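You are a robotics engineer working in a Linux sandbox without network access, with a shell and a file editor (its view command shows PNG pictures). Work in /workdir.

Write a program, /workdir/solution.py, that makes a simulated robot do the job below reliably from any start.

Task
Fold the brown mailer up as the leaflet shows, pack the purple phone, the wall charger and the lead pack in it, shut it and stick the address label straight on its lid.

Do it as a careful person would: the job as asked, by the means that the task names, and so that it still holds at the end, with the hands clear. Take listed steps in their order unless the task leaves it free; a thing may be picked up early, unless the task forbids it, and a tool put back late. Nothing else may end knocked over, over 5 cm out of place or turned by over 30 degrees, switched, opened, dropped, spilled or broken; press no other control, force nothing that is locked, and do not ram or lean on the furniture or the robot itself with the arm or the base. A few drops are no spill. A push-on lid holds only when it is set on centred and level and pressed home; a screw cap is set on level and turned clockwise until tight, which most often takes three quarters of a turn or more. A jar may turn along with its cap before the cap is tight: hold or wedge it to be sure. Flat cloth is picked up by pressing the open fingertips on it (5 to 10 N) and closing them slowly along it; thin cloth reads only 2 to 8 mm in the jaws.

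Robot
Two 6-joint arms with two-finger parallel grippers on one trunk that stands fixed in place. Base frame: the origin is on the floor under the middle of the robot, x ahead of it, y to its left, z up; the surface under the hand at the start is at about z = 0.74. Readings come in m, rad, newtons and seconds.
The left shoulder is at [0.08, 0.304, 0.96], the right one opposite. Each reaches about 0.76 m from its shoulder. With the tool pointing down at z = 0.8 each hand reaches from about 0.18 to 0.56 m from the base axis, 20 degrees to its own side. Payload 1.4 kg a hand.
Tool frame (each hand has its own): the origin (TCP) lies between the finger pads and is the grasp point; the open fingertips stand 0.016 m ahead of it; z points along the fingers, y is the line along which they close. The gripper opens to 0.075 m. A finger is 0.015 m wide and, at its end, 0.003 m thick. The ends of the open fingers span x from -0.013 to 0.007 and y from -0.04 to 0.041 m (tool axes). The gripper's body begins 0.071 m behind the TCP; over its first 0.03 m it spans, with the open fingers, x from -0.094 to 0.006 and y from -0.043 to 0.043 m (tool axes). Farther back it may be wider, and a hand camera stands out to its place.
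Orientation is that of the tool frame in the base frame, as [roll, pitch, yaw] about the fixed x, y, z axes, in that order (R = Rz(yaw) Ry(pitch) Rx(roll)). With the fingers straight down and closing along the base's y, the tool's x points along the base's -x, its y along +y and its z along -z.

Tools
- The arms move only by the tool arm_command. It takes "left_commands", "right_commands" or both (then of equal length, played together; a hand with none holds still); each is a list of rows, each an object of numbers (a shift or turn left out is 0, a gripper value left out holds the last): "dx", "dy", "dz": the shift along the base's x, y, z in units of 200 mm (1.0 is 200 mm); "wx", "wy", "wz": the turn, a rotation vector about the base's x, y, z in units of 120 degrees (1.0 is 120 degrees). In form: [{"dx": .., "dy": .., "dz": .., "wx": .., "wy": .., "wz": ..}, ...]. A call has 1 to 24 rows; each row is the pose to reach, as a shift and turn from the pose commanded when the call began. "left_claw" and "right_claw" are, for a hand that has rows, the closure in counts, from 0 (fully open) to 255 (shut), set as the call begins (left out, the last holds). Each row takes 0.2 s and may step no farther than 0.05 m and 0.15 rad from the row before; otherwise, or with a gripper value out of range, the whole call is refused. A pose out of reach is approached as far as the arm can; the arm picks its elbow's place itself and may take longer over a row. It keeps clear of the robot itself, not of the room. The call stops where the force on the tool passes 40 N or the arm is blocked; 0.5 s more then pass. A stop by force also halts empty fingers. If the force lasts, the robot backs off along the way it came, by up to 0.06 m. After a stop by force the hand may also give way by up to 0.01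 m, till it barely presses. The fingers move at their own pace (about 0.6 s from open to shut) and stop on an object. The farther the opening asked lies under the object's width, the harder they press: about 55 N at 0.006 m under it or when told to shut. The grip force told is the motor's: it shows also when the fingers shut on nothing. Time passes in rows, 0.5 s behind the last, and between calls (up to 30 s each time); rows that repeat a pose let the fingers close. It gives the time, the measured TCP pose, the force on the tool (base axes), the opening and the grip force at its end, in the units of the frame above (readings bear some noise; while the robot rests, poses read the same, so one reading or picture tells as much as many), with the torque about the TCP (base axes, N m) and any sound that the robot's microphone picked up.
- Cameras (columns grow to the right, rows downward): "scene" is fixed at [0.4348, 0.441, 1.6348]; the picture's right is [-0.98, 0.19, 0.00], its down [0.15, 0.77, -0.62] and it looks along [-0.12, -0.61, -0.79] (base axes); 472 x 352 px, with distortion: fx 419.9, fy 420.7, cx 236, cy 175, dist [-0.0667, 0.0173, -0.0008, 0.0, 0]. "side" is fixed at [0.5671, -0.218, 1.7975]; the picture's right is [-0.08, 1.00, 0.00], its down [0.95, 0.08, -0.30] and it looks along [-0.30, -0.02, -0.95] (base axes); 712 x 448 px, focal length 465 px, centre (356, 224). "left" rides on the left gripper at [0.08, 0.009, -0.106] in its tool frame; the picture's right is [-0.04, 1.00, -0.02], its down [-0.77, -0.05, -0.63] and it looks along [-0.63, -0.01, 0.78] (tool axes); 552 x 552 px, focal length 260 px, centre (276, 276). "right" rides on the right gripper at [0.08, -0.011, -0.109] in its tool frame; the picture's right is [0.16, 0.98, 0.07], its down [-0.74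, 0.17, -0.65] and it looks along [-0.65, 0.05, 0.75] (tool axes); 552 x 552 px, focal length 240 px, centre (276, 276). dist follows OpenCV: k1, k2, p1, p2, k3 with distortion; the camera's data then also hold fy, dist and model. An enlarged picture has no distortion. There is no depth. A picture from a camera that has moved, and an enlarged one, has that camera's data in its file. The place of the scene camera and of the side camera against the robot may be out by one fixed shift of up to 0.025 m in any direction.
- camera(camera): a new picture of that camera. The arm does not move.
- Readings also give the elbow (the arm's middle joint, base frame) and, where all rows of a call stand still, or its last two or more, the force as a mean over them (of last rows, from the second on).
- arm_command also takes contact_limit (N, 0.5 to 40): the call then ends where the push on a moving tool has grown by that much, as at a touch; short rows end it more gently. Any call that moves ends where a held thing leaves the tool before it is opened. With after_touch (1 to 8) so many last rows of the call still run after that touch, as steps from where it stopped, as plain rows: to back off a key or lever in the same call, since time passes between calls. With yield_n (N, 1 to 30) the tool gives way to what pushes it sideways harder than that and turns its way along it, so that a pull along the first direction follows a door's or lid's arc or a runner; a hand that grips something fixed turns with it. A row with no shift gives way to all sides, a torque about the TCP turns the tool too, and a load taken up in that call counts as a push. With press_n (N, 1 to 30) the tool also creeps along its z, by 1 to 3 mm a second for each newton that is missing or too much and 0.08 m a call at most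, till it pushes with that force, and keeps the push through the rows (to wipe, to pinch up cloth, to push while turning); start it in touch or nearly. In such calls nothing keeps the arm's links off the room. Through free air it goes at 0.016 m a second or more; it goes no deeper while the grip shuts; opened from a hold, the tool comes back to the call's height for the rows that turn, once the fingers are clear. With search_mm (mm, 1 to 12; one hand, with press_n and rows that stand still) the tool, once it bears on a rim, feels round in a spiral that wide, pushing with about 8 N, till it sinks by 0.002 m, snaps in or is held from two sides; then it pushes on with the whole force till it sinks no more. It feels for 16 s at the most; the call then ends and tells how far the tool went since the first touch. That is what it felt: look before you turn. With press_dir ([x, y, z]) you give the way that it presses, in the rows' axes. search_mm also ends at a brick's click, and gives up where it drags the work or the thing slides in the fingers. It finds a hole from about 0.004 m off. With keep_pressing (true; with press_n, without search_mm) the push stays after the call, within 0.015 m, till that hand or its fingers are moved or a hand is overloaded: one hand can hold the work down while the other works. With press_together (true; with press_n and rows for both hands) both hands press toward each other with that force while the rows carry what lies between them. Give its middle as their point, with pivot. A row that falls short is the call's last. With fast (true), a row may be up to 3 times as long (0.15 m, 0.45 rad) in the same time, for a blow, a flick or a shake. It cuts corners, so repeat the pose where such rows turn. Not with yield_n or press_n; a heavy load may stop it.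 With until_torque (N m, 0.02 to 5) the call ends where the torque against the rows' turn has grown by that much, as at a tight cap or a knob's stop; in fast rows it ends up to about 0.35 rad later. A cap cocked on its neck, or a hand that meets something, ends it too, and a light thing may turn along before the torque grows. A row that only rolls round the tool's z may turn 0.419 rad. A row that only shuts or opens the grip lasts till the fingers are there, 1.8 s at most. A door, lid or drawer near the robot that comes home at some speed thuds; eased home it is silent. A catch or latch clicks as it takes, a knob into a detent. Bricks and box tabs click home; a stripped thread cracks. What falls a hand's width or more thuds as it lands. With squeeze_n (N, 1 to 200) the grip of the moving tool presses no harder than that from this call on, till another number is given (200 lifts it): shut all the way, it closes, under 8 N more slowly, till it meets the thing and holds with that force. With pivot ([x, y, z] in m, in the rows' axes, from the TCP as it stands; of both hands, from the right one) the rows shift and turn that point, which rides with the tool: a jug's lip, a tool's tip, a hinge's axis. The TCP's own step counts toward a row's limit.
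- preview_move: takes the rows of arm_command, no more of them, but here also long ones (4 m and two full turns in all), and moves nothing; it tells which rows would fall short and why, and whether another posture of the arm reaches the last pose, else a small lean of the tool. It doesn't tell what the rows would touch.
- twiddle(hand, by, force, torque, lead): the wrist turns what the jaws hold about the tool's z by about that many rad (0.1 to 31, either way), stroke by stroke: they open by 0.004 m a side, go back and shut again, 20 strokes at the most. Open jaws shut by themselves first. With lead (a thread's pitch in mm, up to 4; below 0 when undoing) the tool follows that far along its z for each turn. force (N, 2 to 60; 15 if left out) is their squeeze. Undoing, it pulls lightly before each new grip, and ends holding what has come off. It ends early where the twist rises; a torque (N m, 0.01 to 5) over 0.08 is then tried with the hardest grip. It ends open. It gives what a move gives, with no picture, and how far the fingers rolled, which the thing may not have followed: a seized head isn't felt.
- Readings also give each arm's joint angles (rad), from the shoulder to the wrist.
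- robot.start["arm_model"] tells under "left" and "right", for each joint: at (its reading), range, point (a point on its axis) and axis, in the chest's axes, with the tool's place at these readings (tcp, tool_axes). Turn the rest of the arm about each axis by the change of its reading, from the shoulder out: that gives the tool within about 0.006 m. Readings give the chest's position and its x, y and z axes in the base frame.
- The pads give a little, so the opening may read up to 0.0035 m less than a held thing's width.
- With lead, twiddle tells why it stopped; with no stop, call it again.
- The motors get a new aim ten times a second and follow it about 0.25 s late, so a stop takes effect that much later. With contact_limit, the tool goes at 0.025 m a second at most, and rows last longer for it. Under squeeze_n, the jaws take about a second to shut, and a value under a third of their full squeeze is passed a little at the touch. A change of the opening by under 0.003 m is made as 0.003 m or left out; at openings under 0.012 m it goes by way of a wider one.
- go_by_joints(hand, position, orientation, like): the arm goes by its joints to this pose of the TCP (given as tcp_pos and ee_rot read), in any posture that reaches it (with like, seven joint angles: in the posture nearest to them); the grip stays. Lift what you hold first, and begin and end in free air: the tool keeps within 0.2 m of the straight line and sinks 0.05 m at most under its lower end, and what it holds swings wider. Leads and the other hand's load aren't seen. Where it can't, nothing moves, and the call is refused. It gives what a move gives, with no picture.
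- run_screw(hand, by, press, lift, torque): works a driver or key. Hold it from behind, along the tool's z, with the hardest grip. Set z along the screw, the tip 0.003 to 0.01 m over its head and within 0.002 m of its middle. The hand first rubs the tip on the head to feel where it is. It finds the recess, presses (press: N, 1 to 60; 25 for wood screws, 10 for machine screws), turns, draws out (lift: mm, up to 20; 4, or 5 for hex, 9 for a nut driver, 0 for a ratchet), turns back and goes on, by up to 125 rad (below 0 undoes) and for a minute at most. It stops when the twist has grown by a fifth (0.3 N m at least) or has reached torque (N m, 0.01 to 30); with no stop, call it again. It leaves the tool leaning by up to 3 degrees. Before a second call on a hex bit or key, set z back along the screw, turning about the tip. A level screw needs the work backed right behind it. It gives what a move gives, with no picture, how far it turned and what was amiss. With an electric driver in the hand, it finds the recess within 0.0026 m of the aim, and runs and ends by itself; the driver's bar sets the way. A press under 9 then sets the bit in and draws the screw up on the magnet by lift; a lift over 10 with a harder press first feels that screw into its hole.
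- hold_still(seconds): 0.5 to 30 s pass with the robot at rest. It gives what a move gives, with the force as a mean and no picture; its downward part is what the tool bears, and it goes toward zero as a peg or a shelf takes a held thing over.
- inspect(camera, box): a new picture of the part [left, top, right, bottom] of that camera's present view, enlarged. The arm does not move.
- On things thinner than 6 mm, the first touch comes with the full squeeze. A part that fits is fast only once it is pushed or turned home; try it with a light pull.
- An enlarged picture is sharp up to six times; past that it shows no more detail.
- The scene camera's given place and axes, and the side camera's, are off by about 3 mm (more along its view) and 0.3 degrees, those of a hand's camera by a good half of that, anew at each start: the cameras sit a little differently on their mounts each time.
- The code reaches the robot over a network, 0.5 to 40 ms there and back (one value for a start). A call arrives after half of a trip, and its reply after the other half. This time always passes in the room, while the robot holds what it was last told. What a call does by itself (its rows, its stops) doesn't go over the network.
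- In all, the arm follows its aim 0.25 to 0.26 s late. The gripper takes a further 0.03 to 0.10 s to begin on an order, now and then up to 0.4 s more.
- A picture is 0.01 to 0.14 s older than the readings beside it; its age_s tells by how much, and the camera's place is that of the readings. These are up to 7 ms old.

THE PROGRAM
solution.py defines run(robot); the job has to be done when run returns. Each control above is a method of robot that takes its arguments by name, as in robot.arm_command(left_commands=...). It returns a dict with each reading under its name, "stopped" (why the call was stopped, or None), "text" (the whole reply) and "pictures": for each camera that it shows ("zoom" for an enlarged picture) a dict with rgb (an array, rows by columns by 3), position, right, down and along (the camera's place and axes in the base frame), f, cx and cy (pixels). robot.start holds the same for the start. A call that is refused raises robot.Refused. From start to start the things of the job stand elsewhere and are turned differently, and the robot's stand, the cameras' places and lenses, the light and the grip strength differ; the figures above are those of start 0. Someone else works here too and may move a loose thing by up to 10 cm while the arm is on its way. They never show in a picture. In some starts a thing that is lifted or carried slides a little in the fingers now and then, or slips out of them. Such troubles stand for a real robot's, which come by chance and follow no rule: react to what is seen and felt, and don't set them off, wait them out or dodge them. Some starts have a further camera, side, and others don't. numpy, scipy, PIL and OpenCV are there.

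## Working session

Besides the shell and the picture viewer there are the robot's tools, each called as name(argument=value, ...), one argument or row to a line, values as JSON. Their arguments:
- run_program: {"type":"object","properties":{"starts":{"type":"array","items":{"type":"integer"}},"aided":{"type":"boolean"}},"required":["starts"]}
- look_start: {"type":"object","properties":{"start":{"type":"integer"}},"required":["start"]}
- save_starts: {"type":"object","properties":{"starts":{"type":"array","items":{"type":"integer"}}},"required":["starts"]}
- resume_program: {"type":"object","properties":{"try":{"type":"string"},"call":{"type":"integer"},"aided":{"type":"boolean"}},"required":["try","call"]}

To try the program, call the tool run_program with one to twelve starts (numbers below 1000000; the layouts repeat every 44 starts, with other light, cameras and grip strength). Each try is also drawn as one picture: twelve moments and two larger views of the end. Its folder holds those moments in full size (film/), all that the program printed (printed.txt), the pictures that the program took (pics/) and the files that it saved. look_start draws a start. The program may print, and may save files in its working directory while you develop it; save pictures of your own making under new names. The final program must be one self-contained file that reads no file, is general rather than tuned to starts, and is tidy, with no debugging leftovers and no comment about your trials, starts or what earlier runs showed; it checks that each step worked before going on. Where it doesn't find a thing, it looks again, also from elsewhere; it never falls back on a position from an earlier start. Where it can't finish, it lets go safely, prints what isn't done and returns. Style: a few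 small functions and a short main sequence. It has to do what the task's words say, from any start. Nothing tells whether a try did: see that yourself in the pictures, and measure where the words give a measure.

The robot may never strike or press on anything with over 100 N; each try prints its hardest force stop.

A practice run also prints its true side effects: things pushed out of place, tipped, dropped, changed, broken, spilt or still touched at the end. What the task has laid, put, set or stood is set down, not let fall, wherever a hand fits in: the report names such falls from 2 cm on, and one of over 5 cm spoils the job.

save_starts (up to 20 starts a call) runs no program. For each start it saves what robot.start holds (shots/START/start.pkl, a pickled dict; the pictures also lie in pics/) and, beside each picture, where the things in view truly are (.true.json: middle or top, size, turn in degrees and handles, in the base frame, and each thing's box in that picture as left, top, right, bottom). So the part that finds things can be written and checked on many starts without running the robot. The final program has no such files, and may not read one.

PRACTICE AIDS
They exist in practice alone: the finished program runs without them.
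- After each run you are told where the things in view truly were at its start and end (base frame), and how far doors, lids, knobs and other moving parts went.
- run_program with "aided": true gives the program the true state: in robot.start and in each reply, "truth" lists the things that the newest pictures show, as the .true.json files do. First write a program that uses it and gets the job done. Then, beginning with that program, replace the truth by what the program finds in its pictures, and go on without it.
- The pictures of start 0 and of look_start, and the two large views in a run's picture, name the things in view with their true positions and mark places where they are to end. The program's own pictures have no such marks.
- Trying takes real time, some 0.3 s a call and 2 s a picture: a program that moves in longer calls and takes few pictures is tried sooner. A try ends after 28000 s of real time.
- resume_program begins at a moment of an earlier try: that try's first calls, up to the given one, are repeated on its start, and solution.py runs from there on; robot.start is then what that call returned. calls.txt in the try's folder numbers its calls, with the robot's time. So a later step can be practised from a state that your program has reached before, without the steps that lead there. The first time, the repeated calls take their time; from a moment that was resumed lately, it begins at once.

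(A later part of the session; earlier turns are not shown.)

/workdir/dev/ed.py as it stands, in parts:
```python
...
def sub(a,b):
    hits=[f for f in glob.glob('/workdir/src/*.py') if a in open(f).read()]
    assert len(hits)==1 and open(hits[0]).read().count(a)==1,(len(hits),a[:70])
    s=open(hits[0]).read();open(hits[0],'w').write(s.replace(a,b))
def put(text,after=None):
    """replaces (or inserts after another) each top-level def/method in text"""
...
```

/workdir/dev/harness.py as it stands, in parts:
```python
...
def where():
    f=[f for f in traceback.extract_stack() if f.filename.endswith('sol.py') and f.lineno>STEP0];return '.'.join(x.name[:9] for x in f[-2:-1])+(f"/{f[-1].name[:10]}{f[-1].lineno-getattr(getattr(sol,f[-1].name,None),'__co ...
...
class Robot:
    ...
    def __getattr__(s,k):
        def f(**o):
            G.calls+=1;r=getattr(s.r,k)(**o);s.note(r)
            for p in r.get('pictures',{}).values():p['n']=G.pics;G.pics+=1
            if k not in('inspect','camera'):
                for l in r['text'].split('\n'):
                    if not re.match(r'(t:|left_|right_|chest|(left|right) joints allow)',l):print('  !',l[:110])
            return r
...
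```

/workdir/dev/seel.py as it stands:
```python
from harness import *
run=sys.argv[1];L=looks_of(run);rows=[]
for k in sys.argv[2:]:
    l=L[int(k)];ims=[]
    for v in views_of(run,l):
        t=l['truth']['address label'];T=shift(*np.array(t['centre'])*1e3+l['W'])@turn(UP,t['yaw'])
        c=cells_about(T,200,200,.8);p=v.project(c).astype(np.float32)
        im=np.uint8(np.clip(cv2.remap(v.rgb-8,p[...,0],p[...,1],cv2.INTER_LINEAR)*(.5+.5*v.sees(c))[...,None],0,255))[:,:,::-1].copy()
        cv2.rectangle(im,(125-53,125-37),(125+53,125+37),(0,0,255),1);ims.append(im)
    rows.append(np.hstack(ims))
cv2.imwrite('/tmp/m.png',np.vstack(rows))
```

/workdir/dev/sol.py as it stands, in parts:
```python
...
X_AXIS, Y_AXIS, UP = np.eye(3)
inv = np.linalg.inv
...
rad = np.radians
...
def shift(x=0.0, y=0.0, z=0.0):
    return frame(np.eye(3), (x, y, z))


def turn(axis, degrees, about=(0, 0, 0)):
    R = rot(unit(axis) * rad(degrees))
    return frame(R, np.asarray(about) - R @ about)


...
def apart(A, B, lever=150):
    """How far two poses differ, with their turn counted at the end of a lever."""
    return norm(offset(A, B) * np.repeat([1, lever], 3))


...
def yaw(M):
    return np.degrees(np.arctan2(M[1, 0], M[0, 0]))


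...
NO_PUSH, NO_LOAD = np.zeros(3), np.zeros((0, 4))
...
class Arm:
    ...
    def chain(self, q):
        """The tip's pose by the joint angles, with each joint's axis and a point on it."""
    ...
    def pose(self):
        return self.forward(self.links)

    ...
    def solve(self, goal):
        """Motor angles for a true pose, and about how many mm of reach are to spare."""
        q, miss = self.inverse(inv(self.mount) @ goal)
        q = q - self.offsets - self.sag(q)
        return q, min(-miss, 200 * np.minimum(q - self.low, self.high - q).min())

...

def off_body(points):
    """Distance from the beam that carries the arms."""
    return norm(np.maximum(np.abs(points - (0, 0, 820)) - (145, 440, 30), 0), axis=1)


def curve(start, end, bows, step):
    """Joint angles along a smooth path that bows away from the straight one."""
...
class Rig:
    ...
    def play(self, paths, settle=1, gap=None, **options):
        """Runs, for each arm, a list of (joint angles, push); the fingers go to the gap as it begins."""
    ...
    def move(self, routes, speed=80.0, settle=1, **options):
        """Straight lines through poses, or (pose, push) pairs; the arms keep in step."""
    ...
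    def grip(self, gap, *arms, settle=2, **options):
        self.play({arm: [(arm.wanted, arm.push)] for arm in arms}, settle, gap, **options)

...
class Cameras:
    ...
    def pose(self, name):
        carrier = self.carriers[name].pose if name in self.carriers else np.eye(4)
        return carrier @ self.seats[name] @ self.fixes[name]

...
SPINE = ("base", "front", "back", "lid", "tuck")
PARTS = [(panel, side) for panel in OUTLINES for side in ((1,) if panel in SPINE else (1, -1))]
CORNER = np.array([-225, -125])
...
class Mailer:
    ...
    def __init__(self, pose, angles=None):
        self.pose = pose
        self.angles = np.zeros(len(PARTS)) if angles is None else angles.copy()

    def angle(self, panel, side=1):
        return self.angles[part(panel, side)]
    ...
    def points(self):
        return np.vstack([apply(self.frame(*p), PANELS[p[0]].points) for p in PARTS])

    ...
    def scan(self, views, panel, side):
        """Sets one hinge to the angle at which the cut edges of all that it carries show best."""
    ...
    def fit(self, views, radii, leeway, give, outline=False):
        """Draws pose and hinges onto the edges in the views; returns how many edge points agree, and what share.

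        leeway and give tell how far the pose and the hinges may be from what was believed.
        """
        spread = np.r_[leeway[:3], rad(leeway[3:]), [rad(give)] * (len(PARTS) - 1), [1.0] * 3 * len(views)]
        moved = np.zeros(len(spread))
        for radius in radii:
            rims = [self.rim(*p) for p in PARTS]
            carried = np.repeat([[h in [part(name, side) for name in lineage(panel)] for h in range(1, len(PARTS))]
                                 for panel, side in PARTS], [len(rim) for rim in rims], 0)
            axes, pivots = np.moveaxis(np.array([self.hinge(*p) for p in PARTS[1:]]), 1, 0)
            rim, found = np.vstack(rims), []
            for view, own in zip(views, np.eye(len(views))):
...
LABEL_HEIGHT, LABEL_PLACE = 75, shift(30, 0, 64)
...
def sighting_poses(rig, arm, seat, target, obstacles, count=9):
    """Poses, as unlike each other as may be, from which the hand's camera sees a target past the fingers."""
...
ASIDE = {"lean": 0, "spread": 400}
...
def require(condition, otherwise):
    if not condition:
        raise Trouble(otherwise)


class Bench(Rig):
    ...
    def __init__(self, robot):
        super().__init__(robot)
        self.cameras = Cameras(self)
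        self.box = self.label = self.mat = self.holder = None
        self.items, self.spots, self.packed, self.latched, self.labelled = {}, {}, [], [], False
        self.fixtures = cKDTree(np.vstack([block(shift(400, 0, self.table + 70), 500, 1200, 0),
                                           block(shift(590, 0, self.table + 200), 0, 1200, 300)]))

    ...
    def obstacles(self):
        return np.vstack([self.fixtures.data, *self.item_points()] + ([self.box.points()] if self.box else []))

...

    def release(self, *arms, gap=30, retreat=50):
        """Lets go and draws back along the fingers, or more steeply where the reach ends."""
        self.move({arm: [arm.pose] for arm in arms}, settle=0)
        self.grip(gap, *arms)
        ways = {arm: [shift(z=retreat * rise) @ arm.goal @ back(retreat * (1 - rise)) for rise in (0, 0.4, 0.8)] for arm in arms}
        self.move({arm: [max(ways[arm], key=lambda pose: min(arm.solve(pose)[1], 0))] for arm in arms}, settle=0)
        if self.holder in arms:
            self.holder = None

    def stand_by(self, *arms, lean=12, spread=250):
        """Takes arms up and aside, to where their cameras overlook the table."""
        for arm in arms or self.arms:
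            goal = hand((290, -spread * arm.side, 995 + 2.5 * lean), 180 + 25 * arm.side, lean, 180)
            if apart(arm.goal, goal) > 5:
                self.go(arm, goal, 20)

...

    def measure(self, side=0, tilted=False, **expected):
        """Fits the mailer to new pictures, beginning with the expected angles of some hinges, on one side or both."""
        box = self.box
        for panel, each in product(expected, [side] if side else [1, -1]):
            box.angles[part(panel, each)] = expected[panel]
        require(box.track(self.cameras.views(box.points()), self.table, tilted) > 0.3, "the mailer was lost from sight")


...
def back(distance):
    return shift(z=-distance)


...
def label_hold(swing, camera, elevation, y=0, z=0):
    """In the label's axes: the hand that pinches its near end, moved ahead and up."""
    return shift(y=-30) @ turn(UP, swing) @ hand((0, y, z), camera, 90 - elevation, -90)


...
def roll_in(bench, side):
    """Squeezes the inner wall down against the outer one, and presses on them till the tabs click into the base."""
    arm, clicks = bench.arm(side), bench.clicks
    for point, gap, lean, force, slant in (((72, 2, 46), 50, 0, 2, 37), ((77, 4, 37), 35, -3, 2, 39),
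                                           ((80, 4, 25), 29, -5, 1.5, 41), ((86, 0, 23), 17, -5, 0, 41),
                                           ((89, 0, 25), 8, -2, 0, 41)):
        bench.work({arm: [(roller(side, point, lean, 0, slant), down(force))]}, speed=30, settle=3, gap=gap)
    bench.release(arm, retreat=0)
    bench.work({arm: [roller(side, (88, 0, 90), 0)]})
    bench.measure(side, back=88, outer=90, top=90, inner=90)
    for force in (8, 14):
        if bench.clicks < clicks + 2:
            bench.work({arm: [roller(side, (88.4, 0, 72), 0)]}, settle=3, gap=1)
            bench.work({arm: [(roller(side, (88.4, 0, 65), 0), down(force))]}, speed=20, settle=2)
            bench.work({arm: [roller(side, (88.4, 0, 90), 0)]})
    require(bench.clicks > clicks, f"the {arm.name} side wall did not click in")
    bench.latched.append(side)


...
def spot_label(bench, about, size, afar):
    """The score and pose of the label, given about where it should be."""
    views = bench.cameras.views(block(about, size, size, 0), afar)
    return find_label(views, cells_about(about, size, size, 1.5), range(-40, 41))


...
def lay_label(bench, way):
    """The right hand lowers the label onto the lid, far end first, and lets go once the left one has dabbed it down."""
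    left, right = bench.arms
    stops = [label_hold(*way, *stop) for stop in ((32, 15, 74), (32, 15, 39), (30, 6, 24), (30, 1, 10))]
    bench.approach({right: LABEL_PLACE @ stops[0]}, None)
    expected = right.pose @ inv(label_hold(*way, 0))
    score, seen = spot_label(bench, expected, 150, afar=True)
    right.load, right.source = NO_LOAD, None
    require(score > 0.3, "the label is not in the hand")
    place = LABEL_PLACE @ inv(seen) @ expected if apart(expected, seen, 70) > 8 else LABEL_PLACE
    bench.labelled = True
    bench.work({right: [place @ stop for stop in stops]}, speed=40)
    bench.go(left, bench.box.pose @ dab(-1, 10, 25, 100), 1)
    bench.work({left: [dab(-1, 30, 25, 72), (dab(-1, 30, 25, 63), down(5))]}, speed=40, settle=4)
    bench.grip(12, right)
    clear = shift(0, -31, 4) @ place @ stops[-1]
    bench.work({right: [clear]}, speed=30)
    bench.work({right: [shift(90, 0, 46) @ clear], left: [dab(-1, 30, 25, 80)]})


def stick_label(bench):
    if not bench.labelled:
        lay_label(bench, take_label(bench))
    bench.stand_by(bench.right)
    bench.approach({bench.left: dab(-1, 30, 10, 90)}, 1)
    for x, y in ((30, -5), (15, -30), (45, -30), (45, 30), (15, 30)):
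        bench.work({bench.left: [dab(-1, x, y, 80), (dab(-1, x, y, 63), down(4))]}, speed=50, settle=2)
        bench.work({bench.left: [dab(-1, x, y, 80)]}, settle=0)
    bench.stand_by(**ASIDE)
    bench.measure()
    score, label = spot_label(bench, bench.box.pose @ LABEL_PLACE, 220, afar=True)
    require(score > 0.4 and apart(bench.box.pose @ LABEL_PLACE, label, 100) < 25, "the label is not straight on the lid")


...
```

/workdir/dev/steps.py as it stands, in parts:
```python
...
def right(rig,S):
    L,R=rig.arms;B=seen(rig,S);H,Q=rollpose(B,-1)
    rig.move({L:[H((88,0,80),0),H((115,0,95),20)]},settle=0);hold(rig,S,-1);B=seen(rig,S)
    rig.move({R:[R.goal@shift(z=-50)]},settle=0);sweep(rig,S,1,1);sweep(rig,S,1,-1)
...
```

run_program(
  starts=[47,49,53,59],
  aided=true,
)

```text
start 47: the program ran to its end; ended at 991 s after 726 calls; force stops 0; side effects: return label is still touched; picture: runs/090_start47/film.png
truly, at the start (base frame, m): brown mailer middle [0.36, -0.096, 0.736], turned -113.0 degrees; purple phone middle [0.29, 0.134, 0.742], turned 143.0 degrees; brown mailer inside top [0.364, -0.097, 0.737], turned -113.0 degrees; wall charger middle [0.428, 0.108, 0.745], turned 56.0 degrees; lead pack middle [0.602, 0.098, 0.743], turned 0.0 degrees; address label middle [0.411, -0.442, 0.81], turned -115.0 degrees; brown mailer left front ear middle [0.326, 0.042, 0.736], turned to -0.0 degrees (shut 90.0, open 0.0); brown mailer left outer wall middle [0.408, 0.017, 0.736], turned to -0.0 degrees (shut 90.0, open 0.0); brown mailer left wall top middle [0.421, 0.047, 0.736], turned to -0.0 degrees (shut 90.0, open 0.0); brown mailer left inner wall middle [0.434, 0.078, 0.736], turned to -0.0 degrees (shut 90.0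, open 0.0); brown mailer front wall middle [0.281, -0.062, 0.736], turned to 0.0 degrees (shut 90.0, open 0.0); brown mailer left back ear middle [0.483, -0.025, 0.736], turned to 0.0 degrees (shut 90.0, open 0.0); brown mailer right outer wall middle [0.313, -0.208, 0.736], turned to -0.0 degrees (shut 90.0, open 0.0); brown mailer right front ear middle [0.238, -0.166, 0.736], turned to -0.0 degrees (shut 90.0, open 0.0); brown mailer right wall top middle [0.3, -0.238, 0.736], turned to 0.0 degrees (shut 90.0, open 0.0); brown mailer right inner wall middle [0.287, -0.269, 0.736], turned to 0.0 degrees (shut 90.0, open 0.0)
truly, at the end (base frame, m): brown mailer middle [0.395, -0.006, 0.736], turned -89.0 degrees; purple phone middle [0.391, -0.014, 0.744], turned -180.0 degrees; brown mailer inside top [0.399, -0.006, 0.737], turned -89.0 degrees; wall charger middle [0.403, -0.002, 0.776], turned 89.0 degrees; lead pack middle [0.398, -0.005, 0.76], turned -90.0 degrees; address label middle [0.288, -0.245, 0.994], turned -156.0 degrees; brown mailer right wall top middle [0.396, -0.094, 0.798], turned to 88.5 degrees (shut 90.0, open 0.0); brown mailer left wall top middle [0.394, 0.083, 0.798], turned to 90.0 degrees (shut 90.0, open 0.0); brown mailer right front ear middle [0.365, -0.095, 0.765], turned to 89.5 degrees (shut 90.0, open 0.0); brown mailer right outer wall middle [0.396, -0.097, 0.767], turned to 89.6 degrees (shut 90.0, open 0.0); brown mailer right lid wing middle [0.396, -0.086, 0.772], turned to 95.0 degrees (shut 90.0, open 0.0); brown mailer right inner wall middle [0.396, -0.092, 0.767], turned to 90.9 degrees (shut 90.0, open 0.0); brown mailer left front ear middle [0.363, 0.083, 0.765], turned to 89.5 degrees (shut 90.0, open 0.0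); brown mailer left lid wing middle [0.394, 0.077, 0.772], turned to 89.1 degrees (shut 90.0, open 0.0); brown mailer left outer wall middle [0.394, 0.085, 0.767], turned to 89.6 degrees (shut 90.0, open 0.0); brown mailer left inner wall middle [0.394, 0.08, 0.767], turned to 89.3 degrees (shut 90.0, open 0.0)
truly, parts that move: brown mailer left front ear turns from 90 (shut) to 0 (open) degrees: -0 at the start, -13.2 to 151.3 on the way, 89.5 at the end; brown mailer left outer wall turns from 90 (shut) to 0 (open) degrees: -0 at the start, -0.3 to 90.5 on the way, 89.6 at the end; brown mailer left wall top turns from 90 (shut) to 0 (open) degrees: -0 at the start, -0 to 102.9 on the way, 90 at the end; brown mailer left inner wall turns from 90 (shut) to 0 (open) degrees: -0 at the start, -0 to 96.5 on the way, 89.3 at the end; brown mailer front wall turns from 90 (shut) to 0 (open) degrees: 0 at the start, 0 to 147.2 on the way, 89.3 at the end; brown mailer left back ear turns from 90 (shut) to 0 (open) degrees: 0 at the start, -25.7 to 147 on the way, 89.5 at the end; brown mailer right outer wall turns from 90 (shut) to 0 (open) degrees: -0 at the start, -0 to 90.4 on the way, 89.6 at the end; brown mailer right front ear turns from 90 (shut) to 0 (open) degrees: -0 at the start, -13.2 to 152.5 on the way, 89.5 at the end

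start 49: the program ran to its end; ended at 280 s after 144 calls; force stops 0; side effects: none; picture: runs/090_start49/film.png
truly, at the start (base frame, m): brown mailer middle [0.248, -0.024, 0.734], turned -93.0 degrees; purple phone middle [0.413, 0.185, 0.741], turned 92.0 degrees; brown mailer inside top [0.252, -0.025, 0.735], turned -93.0 degrees; wall charger middle [0.442, 0.327, 0.741], turned -63.0 degrees; lead pack middle [0.31, 0.298, 0.741], turned 178.0 degrees; address label middle [0.502, -0.301, 0.808], turned -116.0 degrees; brown mailer back wall middle [0.335, -0.029, 0.734], turned to -0.0 degrees (shut 90.0, open 0.0); brown mailer front wall middle [0.162, -0.02, 0.734], turned to 0.0 degrees (shut 90.0, open 0.0); brown mailer right outer wall middle [0.243, -0.146, 0.734], turned to -0.0 degrees (shut 90.0, open 0.0); brown mailer right back ear middle [0.328, -0.141, 0.734], turned to 0.0 degrees (shut 90.0, open 0.0); brown mailer right front ear middle [0.158, -0.133, 0.734], turned to -0.0 degrees (shut 90.0, open 0.0); brown mailer right wall top middle [0.241, -0.179, 0.734], turned to 0.0 degrees (shut 90.0, open 0.0); brown mailer left outer wall middle [0.254, 0.098, 0.734], turned to -0.0 degrees (shut 90.0, open 0.0); brown mailer left back ear middle [0.339, 0.085, 0.734], turned to 0.0 degrees (shut 90.0, open 0.0); brown mailer lid middle [0.421, -0.033, 0.734], turned to -0.0 degrees (shut 90.0, open 0.0); brown mailer left front ear middle [0.169, 0.093, 0.734], turned to -0.0 degrees (shut 90.0, open 0.0)
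truly, at the end (base frame, m): brown mailer middle [0.248, -0.024, 0.734], turned -93.0 degrees; purple phone middle [0.413, 0.185, 0.741], turned 92.0 degrees; brown mailer inside top [0.252, -0.025, 0.735], turned -93.0 degrees; wall charger middle [0.442, 0.327, 0.741], turned -63.0 degrees; lead pack middle [0.31, 0.298, 0.741], turned 178.0 degrees; address label middle [0.502, -0.301, 0.808], turned -116.0 degrees; brown mailer right inner wall middle [0.239, -0.212, 0.734], turned to 0.0 degrees (shut 90.0, open 0.0); brown mailer left inner wall middle [0.258, 0.164, 0.734], turned to 0.0 degrees (shut 90.0, open 0.0); brown mailer right wall top middle [0.241, -0.179, 0.734], turned to 0.0 degrees (shut 90.0, open 0.0); brown mailer right outer wall middle [0.243, -0.146, 0.734], turned to -0.0 degrees (shut 90.0, open 0.0); brown mailer left wall top middle [0.256, 0.131, 0.734], turned to 0.0 degrees (shut 90.0, open 0.0); brown mailer right back ear middle [0.328, -0.141, 0.734], turned to 0.0 degrees (shut 90.0, open 0.0); brown mailer left outer wall middle [0.254, 0.098, 0.734], turned to -0.0 degrees (shut 90.0, open 0.0); brown mailer left back ear middle [0.339, 0.085, 0.734], turned to 0.0 degrees (shut 90.0, open 0.0); brown mailer right front ear middle [0.158, -0.133, 0.734], turned to -0.0 degrees (shut 90.0, open 0.0); brown mailer right lid wing middle [0.417, -0.138, 0.734], turned to 0.0 degrees (shut 90.0, open 0.0)
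truly, parts that move: brown mailer back wall turns from 90 (shut) to 0 (open) degrees: -0 at the start, -0 to -0 on the way, -0 at the end; brown mailer front wall turns from 90 (shut) to 0 (open) degrees: 0 at the start, 0 to 0 on the way, 0 at the end; brown mailer right outer wall turns from 90 (shut) to 0 (open) degrees: -0 at the start, -0 to -0 on the way, -0 at the end; brown mailer right back ear turns from 90 (shut) to 0 (open) degrees: 0 at the start, 0 to 0 on the way, 0 at the end; brown mailer right front ear turns from 90 (shut) to 0 (open) degrees: -0 at the start, -0 to -0 on the way, -0 at the end; brown mailer right wall top turns from 90 (shut) to 0 (open) degrees: 0 at the start, 0 to 0 on the way, 0 at the end; brown mailer left outer wall turns from 90 (shut) to 0 (open) degrees: -0 at the start, -0 to -0 on the way, -0 at the end; brown mailer left back ear turns from 90 (shut) to 0 (open) degrees: 0 at the start, 0 to 0 on the way, 0 at the end

start 53: the program ran to its end; ended at 576 s after 469 calls; force stops 0; side effects: none; picture: runs/090_start53/film.png
truly, at the start (base frame, m): brown mailer middle [0.357, 0.018, 0.748], turned -107.0 degrees; purple phone middle [0.411, 0.258, 0.756], turned -94.0 degrees; brown mailer inside top [0.361, 0.017, 0.749], turned -107.0 degrees; wall charger middle [0.671, 0.123, 0.755], turned 64.0 degrees; lead pack middle [0.581, 0.159, 0.755], turned -170.0 degrees; address label middle [0.462, -0.362, 0.823], turned -66.0 degrees; brown mailer right outer wall middle [0.321, -0.098, 0.748], turned to -0.0 degrees (shut 90.0, open 0.0); brown mailer left front ear middle [0.309, 0.152, 0.748], turned to -0.0 degrees (shut 90.0, open 0.0); brown mailer right wall top middle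 [0.311, -0.13, 0.748], turned to -0.0 degrees (shut 90.0, open 0.0); brown mailer right inner wall middle [0.301, -0.161, 0.748], turned to -0.0 degrees (shut 90.0, open 0.0); brown mailer front wall middle [0.274, 0.044, 0.748], turned to 0.0 degrees (shut 90.0, open 0.0); brown mailer right front ear middle [0.242, -0.064, 0.748], turned to -0.0 degrees (shut 90.0, open 0.0); brown mailer right back ear middle [0.405, -0.115, 0.748], turned to -0.0 degrees (shut 90.0, open 0.0); brown mailer left outer wall middle [0.393, 0.135, 0.748], turned to -0.0 degrees (shut 90.0, open 0.0); brown mailer left wall top middle [0.403, 0.167, 0.748], turned to -0.0 degrees (shut 90.0, open 0.0); brown mailer left inner wall middle [0.413, 0.198, 0.748], turned to -0.0 degrees (shut 90.0, open 0.0)
truly, at the end (base frame, m): brown mailer middle [0.389, 0.004, 0.749], turned -95.0 degrees; purple phone middle [0.551, 0.256, 0.755], turned -103.0 degrees; brown mailer inside top [0.393, 0.004, 0.75], turned -95.0 degrees; wall charger middle [0.704, 0.16, 0.755], turned -22.0 degrees; lead pack middle [0.672, 0.215, 0.755], turned 167.0 degrees; address label middle [0.462, -0.362, 0.823], turned -66.0 degrees; brown mailer left front ear middle [0.338, 0.121, 0.779], turned to -5.1 degrees (shut 90.0, open 0.0); brown mailer right front ear middle [0.32, -0.104, 0.778], turned to -5.5 degrees (shut 90.0, open 0.0); brown mailer right inner wall middle [0.374, -0.184, 0.75], turned to 1.3 degrees (shut 90.0, open 0.0); brown mailer right wall top middle [0.377, -0.151, 0.749], turned to 1.2 degrees (shut 90.0, open 0.0); brown mailer left inner wall middle [0.404, 0.191, 0.751], turned to 0.0 degrees (shut 90.0, open 0.0); brown mailer left wall top middle [0.401, 0.159, 0.75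], turned to 0.1 degrees (shut 90.0, open 0.0); brown mailer right outer wall middle [0.379, -0.118, 0.749], turned to 0.7 degrees (shut 90.0, open 0.0); brown mailer left outer wall middle [0.399, 0.125, 0.75], turned to 0.0 degrees (shut 90.0, open 0.0); label feeder middle [0.499, -0.346, 0.785], turned -66.0 degrees; brown mailer right back ear middle [0.46, -0.115, 0.766], turned to -2.2 degrees (shut 90.0, open 0.0)
truly, parts that move: brown mailer right outer wall turns from 90 (shut) to 0 (open) degrees: -0 at the start, -0 to 4.9 on the way, 0.7 at the end; brown mailer left front ear turns from 90 (shut) to 0 (open) degrees: -0 at the start, -18.6 to -0 on the way, -5.1 at the end; brown mailer right wall top turns from 90 (shut) to 0 (open) degrees: -0 at the start, -0 to 2.1 on the way, 1.2 at the end; brown mailer right inner wall turns from 90 (shut) to 0 (open) degrees: -0 at the start, -0.2 to 1.9 on the way, 1.3 at the end; brown mailer front wall turns from 90 (shut) to 0 (open) degrees: 0 at the start, 0 to 149.4 on the way, 86.2 at the end; brown mailer right front ear turns from 90 (shut) to 0 (open) degrees: -0 at the start, -18.6 to -0 on the way, -5.5 at the end; brown mailer right back ear turns from 90 (shut) to 0 (open) degrees: -0 at the start, -5.2 to 0.1 on the way, -2.2 at the end; brown mailer left outer wall turns from 90 (shut) to 0 (open) degrees: -0 at the start, -0 to 1.2 on the way, 0 at the end

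start 59: the program ran to its end; ended at 940 s after 727 calls; force stops 0; side effects: return label is still touched; picture: runs/090_start59/film.png
truly, at the start (base frame, m): brown mailer middle [0.294, 0.102, 0.746], turned -98.0 degrees; purple phone middle [0.369, 0.315, 0.754], turned 81.0 degrees; brown mailer inside top [0.298, 0.101, 0.747], turned -98.0 degrees; wall charger middle [0.594, 0.213, 0.753], turned -27.0 degrees; lead pack middle [0.48, 0.25, 0.753], turned -91.0 degrees; address label middle [0.402, -0.292, 0.82], turned -98.0 degrees; brown mailer right wall top middle [0.273, -0.052, 0.746], turned to -0.0 degrees (shut 90.0, open 0.0); brown mailer right outer wall middle [0.277, -0.019, 0.746], turned to -0.0 degrees (shut 90.0, open 0.0); brown mailer right inner wall middle [0.268, -0.085, 0.746], turned to -0.0 degrees (shut 90.0, open 0.0); brown mailer right front ear middle [0.194, 0.001, 0.746], turned to -0.0 degrees (shut 90.0, open 0.0); brown mailer right back ear middle [0.363, -0.022, 0.746], turned to 0.0 degrees (shut 90.0, open 0.0); brown mailer front wall middle [0.208, 0.113, 0.746], turned to -0.0 degrees (shut 90.0, open 0.0); brown mailer back wall middle [0.38, 0.09, 0.746], turned to 0.0 degrees (shut 90.0, open 0.0); brown mailer left wall top middle [0.315, 0.256, 0.746], turned to -0.0 degrees (shut 90.0, open 0.0); brown mailer left outer wall middle [0.31, 0.223, 0.746], turned to 0.0 degrees (shut 90.0, open 0.0); brown mailer left inner wall middle [0.319, 0.288, 0.746], turned to -0.0 degrees (shut 90.0, open 0.0)
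truly, at the end (base frame, m): brown mailer middle [0.361, 0.028, 0.746], turned -90.0 degrees; purple phone middle [0.361, 0.029, 0.754], turned -3.0 degrees; brown mailer inside top [0.365, 0.028, 0.747], turned -90.0 degrees; wall charger middle [0.365, 0.027, 0.786], turned -94.0 degrees; lead pack middle [0.361, 0.029, 0.77], turned 89.0 degrees; address label middle [0.294, -0.243, 0.986], turned -155.0 degrees; brown mailer left wall top middle [0.361, 0.117, 0.808], turned to 90.0 degrees (shut 90.0, open 0.0); brown mailer left front ear middle [0.329, 0.116, 0.775], turned to 89.5 degrees (shut 90.0, open 0.0); brown mailer left lid wing middle [0.36, 0.109, 0.783], turned to 93.0 degrees (shut 90.0, open 0.0); brown mailer left outer wall middle [0.361, 0.119, 0.777], turned to 89.6 degrees (shut 90.0, open 0.0); brown mailer left inner wall middle [0.361, 0.114, 0.777], turned to 89.3 degrees (shut 90.0, open 0.0); label feeder middle [0.442, -0.297, 0.782], turned -98.0 degrees; brown mailer left back ear middle [0.392, 0.117, 0.774], turned to 89.5 degrees (shut 90.0, open 0.0); brown mailer right wall top middle [0.362, -0.061, 0.808], turned to 89.5 degrees (shut 90.0, open 0.0); brown mailer lid middle [0.361, 0.028, 0.806], turned to 90.1 degrees (shut 90.0, open 0.0); brown mailer right front ear middle [0.33, -0.061, 0.775], turned to 89.5 degrees (shut 90.0, open 0.0)
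truly, parts that move: brown mailer right wall top turns from 90 (shut) to 0 (open) degrees: -0 at the start, -0 to 104 on the way, 89.5 at the end; brown mailer right outer wall turns from 90 (shut) to 0 (open) degrees: -0 at the start, -0 to 90.4 on the way, 89.6 at the end; brown mailer right inner wall turns from 90 (shut) to 0 (open) degrees: -0 at the start, -0 to 93.2 on the way, 89.9 at the end; brown mailer right front ear turns from 90 (shut) to 0 (open) degrees: -0 at the start, -16.4 to 152.4 on the way, 89.5 at the end; brown mailer right back ear turns from 90 (shut) to 0 (open) degrees: 0 at the start, -5.2 to 150.1 on the way, 89.5 at the end; brown mailer front wall turns from 90 (shut) to 0 (open) degrees: -0 at the start, -0 to 148.4 on the way, 89.2 at the end; brown mailer back wall turns from 90 (shut) to 0 (open) degrees: 0 at the start, -0.2 to 147.6 on the way, 91.2 at the end; brown mailer left wall top turns from 90 (shut) to 0 (open) degrees: -0 at the start, -0 to 103.2 on the way, 90 at the end
```

```bash
cd /workdir; ./last
```

```text
## 090_start47: prep#54 raise_fron#230 raise_back#272 fold_left_#358 fold_right#437 pack#559 fold_wings#591 fold_tuck#609 shut_lid#642 JOBS#726 
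NEAR 552 pack/carry8 7
TROUBLE in stick_label 655 Trouble: the label is not in the hand
MOVED 666 address label -15 5 -18
MOVED 667 address label -63 19 21
MOVED 668 address label 9 -13 0
MOVED 669 address label -55 -217 135
TROUBLE in stick_label 678 Trouble: the label is not on the feeder
MOVED 683 address label 2 -4 0
MOVED 684 address label 1 -1 1
While letting go: the left hand is 10 mm short of its goal
MOVED 685 address label -2 2 -1
MOVED 686 address label -2 2 0
MOVED 687 address label -27 37 31
MOVED 688 address label -33 111 181
MOVED 693 address label -2 4 0
TROUBLE in stick_label 697 Trouble: the label is not on the feeder
MOVED 702 address label 1 -2 0
While letting go: the left hand is 10 mm short of its goal
MOVED 706 address label -24 37 32
MOVED 707 address label -39 112 179
MOVED 712 address label -1 6 0
TROUBLE in stick_label 716 Trouble: the label is not on the feeder
MOVED 721 address label -2 -2 0
While letting go: the left hand is 10 mm short of its goal
MOVED 725 address label -21 38 32
MOVED 726 address label -38 114 181
GAVE UP sticking the label on
END t990 phone 8 -4 8 -91 | pack -1 3 24 -1 | charg -4 8 40 178 | label 236 -111 258 -66 t84 | 89 91 91 89 90 90 90 90 95 89 90 90 88 90 91 89
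## 090_start49: JOBS#144 
  ! right hand out of reach, approached as far as the arm can: row 13 (row 13: the arm would meet the robot's body
  ! the right forearm leant on something, up to 5 N
TROUBLE in calibrate_on_blank 32 Trouble: a pose was out of reach
  ! the right forearm leant on something, up to 5 N
  ! the right forearm leant on something, up to 5 N
While letting go: the left hand is 10 mm short of its goal
  ! the right forearm leant on something, up to 6 N
  ! the right forearm leant on something, up to 5 N
  ! right hand out of reach, approached as far as the arm can: row 1 (row 1: the arm would meet the robot's body; 
  ! the right forearm leant on something, up to 5 N
While letting go: a pose was out of reach
  ! the right forearm leant on something, up to 5 N
  ! right hand out of reach, approached as far as the arm can: row 13 (row 13: the arm would meet the robot's body
  ! the right forearm leant on something, up to 5 N
TROUBLE in calibrate_on_blank 69 Trouble: a pose was out of reach
  ! the right forearm leant on something, up to 5 N
  ! the right forearm leant on something, up to 5 N
While letting go: the left hand is 8 mm short of its goal
  ! right hand out of reach, approached as far as the arm can: row 1 (row 1: the arm would meet the robot's body; 
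  ! the right forearm leant on something, up to 5 N
While letting go: a pose was out of reach
  ! the right forearm leant on something, up to 5 N
  ! right hand out of reach, approached as far as the arm can: row 13 (row 13: the arm would meet the robot's body
  ! the right forearm leant on something, up to 5 N
TROUBLE in calibrate_on_blank 104 Trouble: a pose was out of reach
  ! the right forearm leant on something, up to 5 N
  ! the right forearm leant on something, up to 5 N
While letting go: the left hand is 8 mm short of its goal
  ! right hand out of reach, approached as far as the arm can: row 1 (row 1: the arm would meet the robot's body; 
  ! the right forearm leant on something, up to 5 N
While letting go: a pose was out of reach
  ! the right forearm leant on something, up to 5 N
  ! right hand out of reach, approached as far as the arm can: row 14 (row 14: the arm would meet the robot's body
  ! the right forearm leant on something, up to 5 N
TROUBLE in calibrate_on_blank 139 Trouble: a pose was out of reach
  ! the right forearm leant on something, up to 5 N
  ! the right forearm leant on something, up to 5 N
While letting go: the left hand is 9 mm short of its goal
  ! right hand out of reach, approached as far as the arm can: row 1 (row 1: the arm would meet the robot's body; 
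  ! the right forearm leant on something, up to 5 N
While letting go: a pose was out of reach
  ! the right forearm leant on something, up to 5 N
GAVE UP finding the things
END t280 phone -217 154 7 -175 | pack -325 45 7 -89 | charg -361 175 7 30 | label 263 268 74 -23 | 0 -0 -0 -0 -0 -0 0 0 0 0 -0 -0 0 0 0 0
## 090_start53: prep#54 raise_fron#315 raise_back#367 raise_fron#419 JOBS#469 
TROUBLE in raise_front_wall 224 Trouble: the front wall did not come up
While letting go: the left hand is 6 mm short of its goal
TROUBLE in raise_front_wall 263 Trouble: the front wall did not come up
While letting go: the left hand is 7 mm short of its goal
TROUBLE in fold_left_side 406 Trouble: a left ear does not stay in
TROUBLE in raise_back_wall 457 Trouble: the back wall did not come up
GAVE UP folding the mailer
END t576 phone -265 139 6 -8 | pack -235 264 6 -98 | charg -183 300 6 73 | label 358 105 74 29 | 86 38 -2 0 -6 -5 -2 -5 1 10 1 0 1 0 1 0
## 090_start59: prep#55 raise_fron#286 raise_back#333 fold_left_#417 fold_right#495 pack#553 fold_wings#585 fold_tuck#603 shut_lid#636 JOBS#727 
TROUBLE in raise_front_wall 165 Trouble: the front wall did not come up
While letting go: the left hand is 7 mm short of its goal
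TROUBLE in raise_front_wall 234 Trouble: the front wall did not come up
While letting go: the left hand is 6 mm short of its goal
NEAR 386 fold_left/hold_back_6 -3
NEAR 391 fold_left/hold_back_7 3
TROUBLE in stick_label 650 Trouble: the label is not in the hand
MOVED 661 address label -14 -2 -19
MOVED 662 address label -86 10 21
MOVED 663 address label 7 -11 -2
MOVED 664 address label 15 -238 127
MOVED 669 address label -3 1 -1
TROUBLE in stick_label 673 Trouble: the label is not on the feeder
MOVED 682 address label 3 -3 0
MOVED 683 address label -45 45 29
MOVED 684 address label -2 -32 0
MOVED 685 address label 6 12 170
MOVED 688 address label 1 -1 -1
MOVED 690 address label 1 -6 0
TROUBLE in stick_label 694 Trouble: the label is not on the feeder
MOVED 704 address label -37 31 27
MOVED 705 address label -3 -19 -1
MOVED 706 address label 13 0 173
MOVED 711 address label -3 2 -1
TROUBLE in stick_label 715 Trouble: the label is not on the feeder
MOVED 724 address label 4 3 0
MOVED 725 address label -43 34 28
MOVED 726 address label 5 -23 0
MOVED 727 address label -1 1 170
GAVE UP sticking the label on
END t940 phone -1 0 8 87 | pack -1 0 24 179 | charg 1 4 40 -4 | label 271 -67 240 -65 t90 | 89 91 90 90 90 90 90 90 91 93 90 90 90 90 90 89
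```

```bash
cd /workdir && sed -i "s/|left the tool|stops so far|heard: click/|left the tool|stops so far|heard: click|^MOVED/" last && grep -h "LABEL" runs/090_start47/log.txt runs/090_start59/log.txt | awk 'NR<=3||(NR>=7&&NR<=9)'; k=$(grep -h LABEL runs/090_start47/log.txt | sed -n 3p | sed 's/.*LABEL\([0-9]*\).*/\1/'); ./py dev/seel.py 090_start47 $k; cp /tmp/m.png /tmp/a.png;  k=$(grep -h LABEL runs/090_start59/log.txt | sed -n 3p | sed 's/.*LABEL\([0-9]*\).*/\1/'); ./py dev/seel.py 090_start59 $k; ./py -c "
import cv2,numpy as np
cv2.imwrite('/tmp/m.png',np.hstack([cv2.imread('/tmp/a.png'),cv2.imread('/tmp/m.png')]))"; ./last 47 643 657
```

```text
#58 LABEL3 1.50 e-2 4 -2
#651 LABEL77 1.32 e-4 4 -1
#661 LABEL79 0.24 e44 -19 5
#59 LABEL3 1.73 e6 -5 0
#646 LABEL83 1.40 e4 -5 1
#656 LABEL85 0.11 e19 -6 -1
#646 shut_lid8 LOOK76 [388 -11 -89] : e1 0 -1 B+7 lbe-5 lw-11 lt-42 li-52 q0.61 ~rfe83 lfe94 rbe100 rw80 ri96
== #642 shut_lid t904 [388 -11 -89] 
#651 LABEL77 1.32 e-4 4 -1
#652 take_label17 |r g28/0 f0 1 0 p424 -24 78
#653 take_label18 |r g0/51 f0 0 -2 p426 -18 85
#654 take_label20 |r g0/50 f1 0 -1 p413 -34 163
```

View /tmp/m.png

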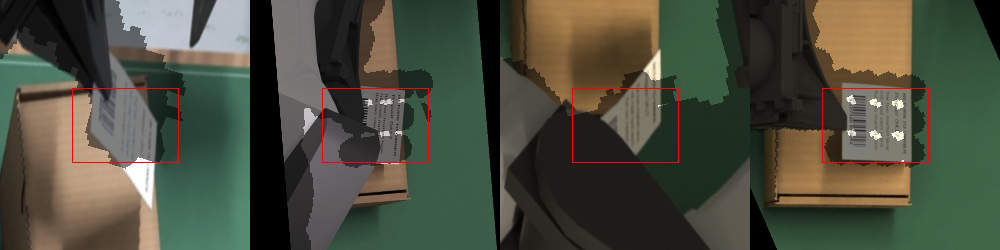

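```bash
cd /workdir && ./py <<'E'
from ed import *
sub('''    expected = right.pose @ inv(label_hold(*way, 0))
    score, seen = spot_label(bench, expected, 150, afar=True)
    right.load, right.source = NO_LOAD, None
    require(score > 0.3, "the label is not in the hand")
    place = LABEL_PLACE @ inv(seen) @ expected if apart(expected, seen, 70) > 8 else LABEL_PLACE
''','''    expected, right.load, right.source = right.pose @ inv(label_hold(*way, 0)), NO_LOAD, None
    score, seen = spot_label(bench, expected, 150, afar=True)
    require(score > 0.5 or spot_label(bench, bench.label, 300, afar=True)[0] < 1, "the label stayed on the feeder")
    place = LABEL_PLACE @ inv(seen) @ expected if score > 0.5 and apart(expected, seen, 70) > 8 else LABEL_PLACE
''')
sub('''    if not bench.labelled:
''','''    if not bench.labelled:
        bench.stand_by(bench.left, **ASIDE)
''')
put('''
    def track(self, views, table):
        """Follows the mailer from what was believed, or else seeks it nearby; returns the share of edges that agree."""
        random, believed, best = np.random.default_rng(0), (self.pose, self.angles), (-1,)
        locked = [side in self.latched and panel in SIDE_WALL or len(self.latched) == 2 and panel in ("front", "back")
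                  for panel, side in PARTS]
        for spread in np.linspace(0, 1, 25):
            x, y, angle = random.normal(0, (50, 50, 12)) * np.sqrt(spread)
            self.pose, self.angles = shift(x, y) @ believed[0] @ turn(UP, angle), np.where(locked, 90, believed[1])
            self.fit(views, (30, 20, 12, 7), (20, 20, 0.7, 0.5, 0.5, 8), np.where(locked, 0.3, 10), outline=True)
            for hinge, fast in zip(PARTS, locked):
                if hinge[0] not in ("base", "top") and not fast:
                    self.scan(views, *hinge)
            count, share = self.fit(views, (6, 4, 2.5, 2), (5, 5, 0.7, 0.5, 0.5, 3), np.where(locked, 0.3, 5))
            if count * share > best[0]:
                best = count * share, share, self.pose, self.angles
            if best[1] > 0.5:
                break
        _, share, pose, self.angles = best
        self.pose = shift(*pose[:2, 3], table) @ turn(UP, yaw(pose))
        return share
''')
sub("[rad(give)] * (len(PARTS) - 1)","rad(give * np.ones(len(PARTS)))[1:]")
sub('''        self.angles = np.zeros(len(PARTS)) if angles is None else angles.copy()
''','''        self.angles = np.zeros(len(PARTS)) if angles is None else angles.copy()
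        self.latched = []
''')
sub('''PARTS = [(panel''','''SIDE_WALL = ("front_ear", "back_ear", "outer", "top", "inner")
PARTS = [(panel''')
sub("def measure(self, side=0, tilted=False, **expected)","def measure(self, side=0, **expected)")
sub("self.table, tilted) > 0.3","self.table) > 0.3")
sub("self.items, self.spots, self.packed, self.latched, self.labelled = {}, {}, [], [], False","self.items, self.spots, self.packed, self.labelled = {}, {}, [], False")
E
sed -i 's/bench\.latched/bench.box.latched/g' src/*.py
cat >> dev/harness.py <<'E'
_load=load
def load(data,robot):
    b=_load(data,robot)
    if b.box:b.box.__dict__.setdefault('latched',b.__dict__.get('latched',[]))
    return b
E
grep -n "track(" dev/evaltrack.py | cut -c1-200; ./show sighting_poses; ./py - <<'E'
import cv2,glob,numpy as np
f=sorted(glob.glob('/workdir/runs/090_start49/film/*'));print([x[-11:] for x in f][:4],cv2.imread(f[0]).shape)
f=sorted(glob.glob('/workdir/runs/090_start49/pics/000*.png'));print(f)
E
```

```text
8:    with contextlib.redirect_stdout(io.StringIO()):q=b.track(v,*args)
def sighting_poses(rig, arm, seat, target, obstacles, count=9):
    """Poses, as unlike each other as may be, from which the hand's camera sees a target past the fingers."""
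    random, clearance, options = np.random.default_rng(0), rig.room(arm, 0, obstacles), []
    for camera, lean, toward, away in random.uniform((0, 0, 0, 290), (360, 55, 360, 380), (2500, 4)):
        pose = hand(target, camera, lean, toward) @ shift(*-apply(seat, away * unit((0, -0.3, 1))))
        q, spare = arm.solve(pose)
        if spare > 25 and (pose @ seat)[2, 3] - target[2] > 0.72 * away and clearance(q) > 45:
            options.append((pose, q))
    chosen = options[:1]
    while options and len(chosen) < count:
        chosen.append(max(options, key=lambda option: min(norm(option[1] - q) for _, q in chosen)))
    return [pose for pose, q in sorted(chosen, key=lambda option: option[1][5])]

['m/00_0s.png', '/01_20s.png', '/02_36s.png', '/03_63s.png'] (400, 640, 3)
['/workdir/runs/090_start49/pics/000_left.png', '/workdir/runs/090_start49/pics/000_right.png', '/workdir/runs/090_start49/pics/000_scene.png', '/workdir/runs/090_start49/pics/000_side.png']
```

View /workdir/runs/090_start49/film.png

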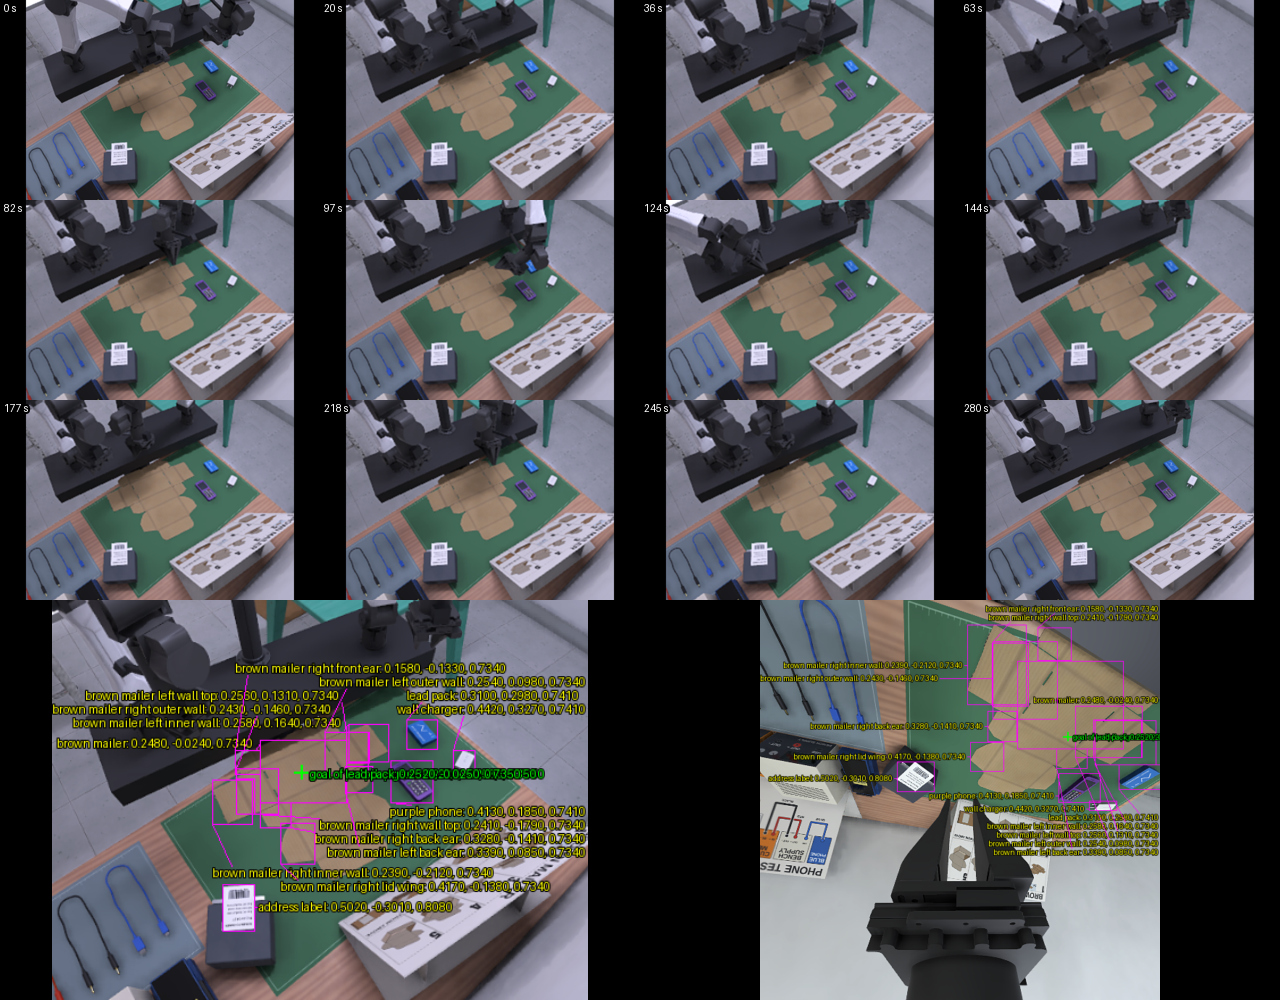

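```bash
cd /workdir && sed -i 's/q=b.track(v,\*args)/q=b.track(v,args[0])/' dev/evaltrack.py && sed -i "s/print('  !',l\[:110\])/print('  !',re.sub(r'.*arm can: ','reach: ',l)[:130])/" dev/harness.py && ./build && ./py - <<'E'
from harness import *
d=pickle.load(open('/workdir/runs/090_start49/state.pkl','rb'))
for k,v in list(d.items())[:1]:
    b=pickle.loads(v[-1]);a=b.right;print(v[:2],np.degrees(a.q),np.degrees(a.low),np.degrees(a.high));print(a.chain(a.q)[2],a.pose[:3,3])
    for P in sighting_poses(b,a,b.cameras.seats['right'],np.array([318,-28,740]),b.obstacles()):print(np.degrees(a.solve(P)[0]),P[:3,3])
E
sed -n 22,34p runs/090_start49/calls.txt | tr '\n' ';'
```

```text
('trouble', 32) [ 95.2  20.  107.5  62.6 131.7 -16. ] [-148.  -88.    2.  -88.    2. -118.] [173. 118. 175.  88. 178. 118.]
[[  59.8 -300.2  919.1]
 [  57.9 -280.3  960. ]
 [  49.9 -190.4 1208.1]
 [  29.1   39.6 1106.7]
 [  26.8   65.4 1026.9]
 [  54.1   24.2 1008. ]] [165.9 -27.  912.5]
[  46.1  -49.2  164.7   22.7   84.8 -102. ] [ 248.5 -142.   890.7]
[ 52.1  21.9  89.8  66.   89.1 -76.6] [316.8 -35.3 909.3]
[ 98.3  20.1 108.3  64.5 133.6 -14.6] [156.  -30.8 916.4]
[48.  39.4 64.3 78.6 92.3  7.7] [318.1 -15.5 905.2]
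[ 23.8   2.5 117.4  44.5  68.   11.8] [ 298.5 -111.   908.2]
[ 73.3  21.9  83.4  77.5 116.8  68. ] [201.8  12.5 940.5]
[ 7.4 38.  84.1 78.8 56.6 98.2] [ 393.6 -118.7  893.4]
[ 59.8 -12.4 142.1  25.7 112.2 106. ] [239.7 -50.2 874.3]
[-10.   -2.7 142.4  42.   43.3 107.1] [ 303.3 -179.2  905.4]
22 39.2 s inspect;23 43.9 s arm_command;24 43.9 s inspect;25 48.4 s arm_command;26 54.1 s arm_command;27 54.1 s inspect;28 59.0 s arm_command;29 59.0 s inspect;30 62.6 s arm_command;31 62.7 s inspect;32 65.9 s arm_command;33 66.7 s arm_command;34 67.8 s arm_command;
```

```bash
cd /workdir && ./py <<'E'
from ed import *
put('''
def off_body(points):
    """Distance from the beam that carries the arms, or from the post on it."""
    beam = norm(np.maximum(np.abs(points - (0, 0, 820)) - (145, 440, 30), 0), axis=1)
    return np.minimum(beam, norm(points[:, :2] + (60, 0), axis=1) - 70)
''')
put('''
    def release(self, *arms, gap=30, retreat=50):
        """Lets go and draws back along the fingers, or more steeply where the reach ends."""
        def way_back(arm):
            ends = [shift(z=retreat * rise) @ arm.goal @ back(retreat * (1 - rise)) for rise in (0, 0.4, 0.8)]
            return [next((end for end in ends if arm.solve(end)[1] > -3), arm.goal)]
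        self.play({arm: [(arm.q, NO_PUSH)] for arm in arms}, 2)
        self.grip(gap, *arms)
        self.move({arm: way_back(arm) for arm in arms}, settle=0)
        if self.holder in arms:
            self.holder = None
''')
sub("self.play({arm: [(arm.q, NO_PUSH)] for arm in arms}, 2)","self.move({arm: [arm.pose] for arm in arms}, settle=0)")
E
./last 59 128 165 | grep -v "go \|ITEM"
```

```text
#128 lift_front6 |r g75/0 f0 0 0 p49 -82 10
#129 lift_front7 |r g75/0 f-1 0 -14 p52 -83 -0
#130 lift_front9 [377 22 -87] |r g65/6 f0 0 -14 p53 -81 -0
#131 lift_front10 |r g65/5 f0 -1 -12 p53 -81 1
#132 lift_front11 F=4 |r g60/0 f1 -3 -13 p44 -51 20
#133 lift_front12 |r g74/0 f0 -3 -15 p45 -56 25
#134 lift_front13 [375 20 -87] |r g75/0 f1 0 1 p46 -78 42
#138 lift_front14 LOOK15 [375 20 -87] : e2 3 1 q0.88 ~
#143 lift_front4 LOOK16 [375 20 -87] : e2 2 2 q0.89 ~
#144 lift_front6 |r g75/0 f0 0 -1 p49 -82 11
#145 lift_front7 |r g75/0 f-2 1 -17 p55 -83 -0
#146 lift_front9 [372 19 -87] |r g64/3 f-2 0 -17 p54 -80 -0
#147 lift_front10 |r g64/2 f-1 0 -14 p53 -81 1
#148 lift_front11 [373 19 -87] F=49 |r g60/0 f-1 0 -14 p52 -70 22
#149 lift_front12 F=23 |r g74/0 f-2 0 -16 p52 -73 27
#150 lift_front13 |r g75/0 f0 0 0 p46 -79 44
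#154 lift_front14 LOOK17 [373 19 -87] : e2 3 1 q0.86 ~
#159 crease_fro3 LOOK18 [373 19 -87] : e2 3 1 q0.89 ~
#160 crease_fro7 |r g61/0 f0 0 0 p50 -94 10
#161 crease_fro10 [374 19 -87] F=20 |r g41/0 f-1 0 -2 p51 -89 9
#162 crease_fro10 [378 23 -86] |r g28/0 f1 0 0 p55 -100 13
#163 crease_fro10 [377 16 -85] F=16 |r g17/0 f0 0 -2 p56 -103 14
#164 crease_fro10 [387 16 -85] F=19 |r g8/0 f-1 0 -2 p58 -105 23
#165 crease_fro10 |r g0/45 f-1 0 -1 p58 -80 30
```

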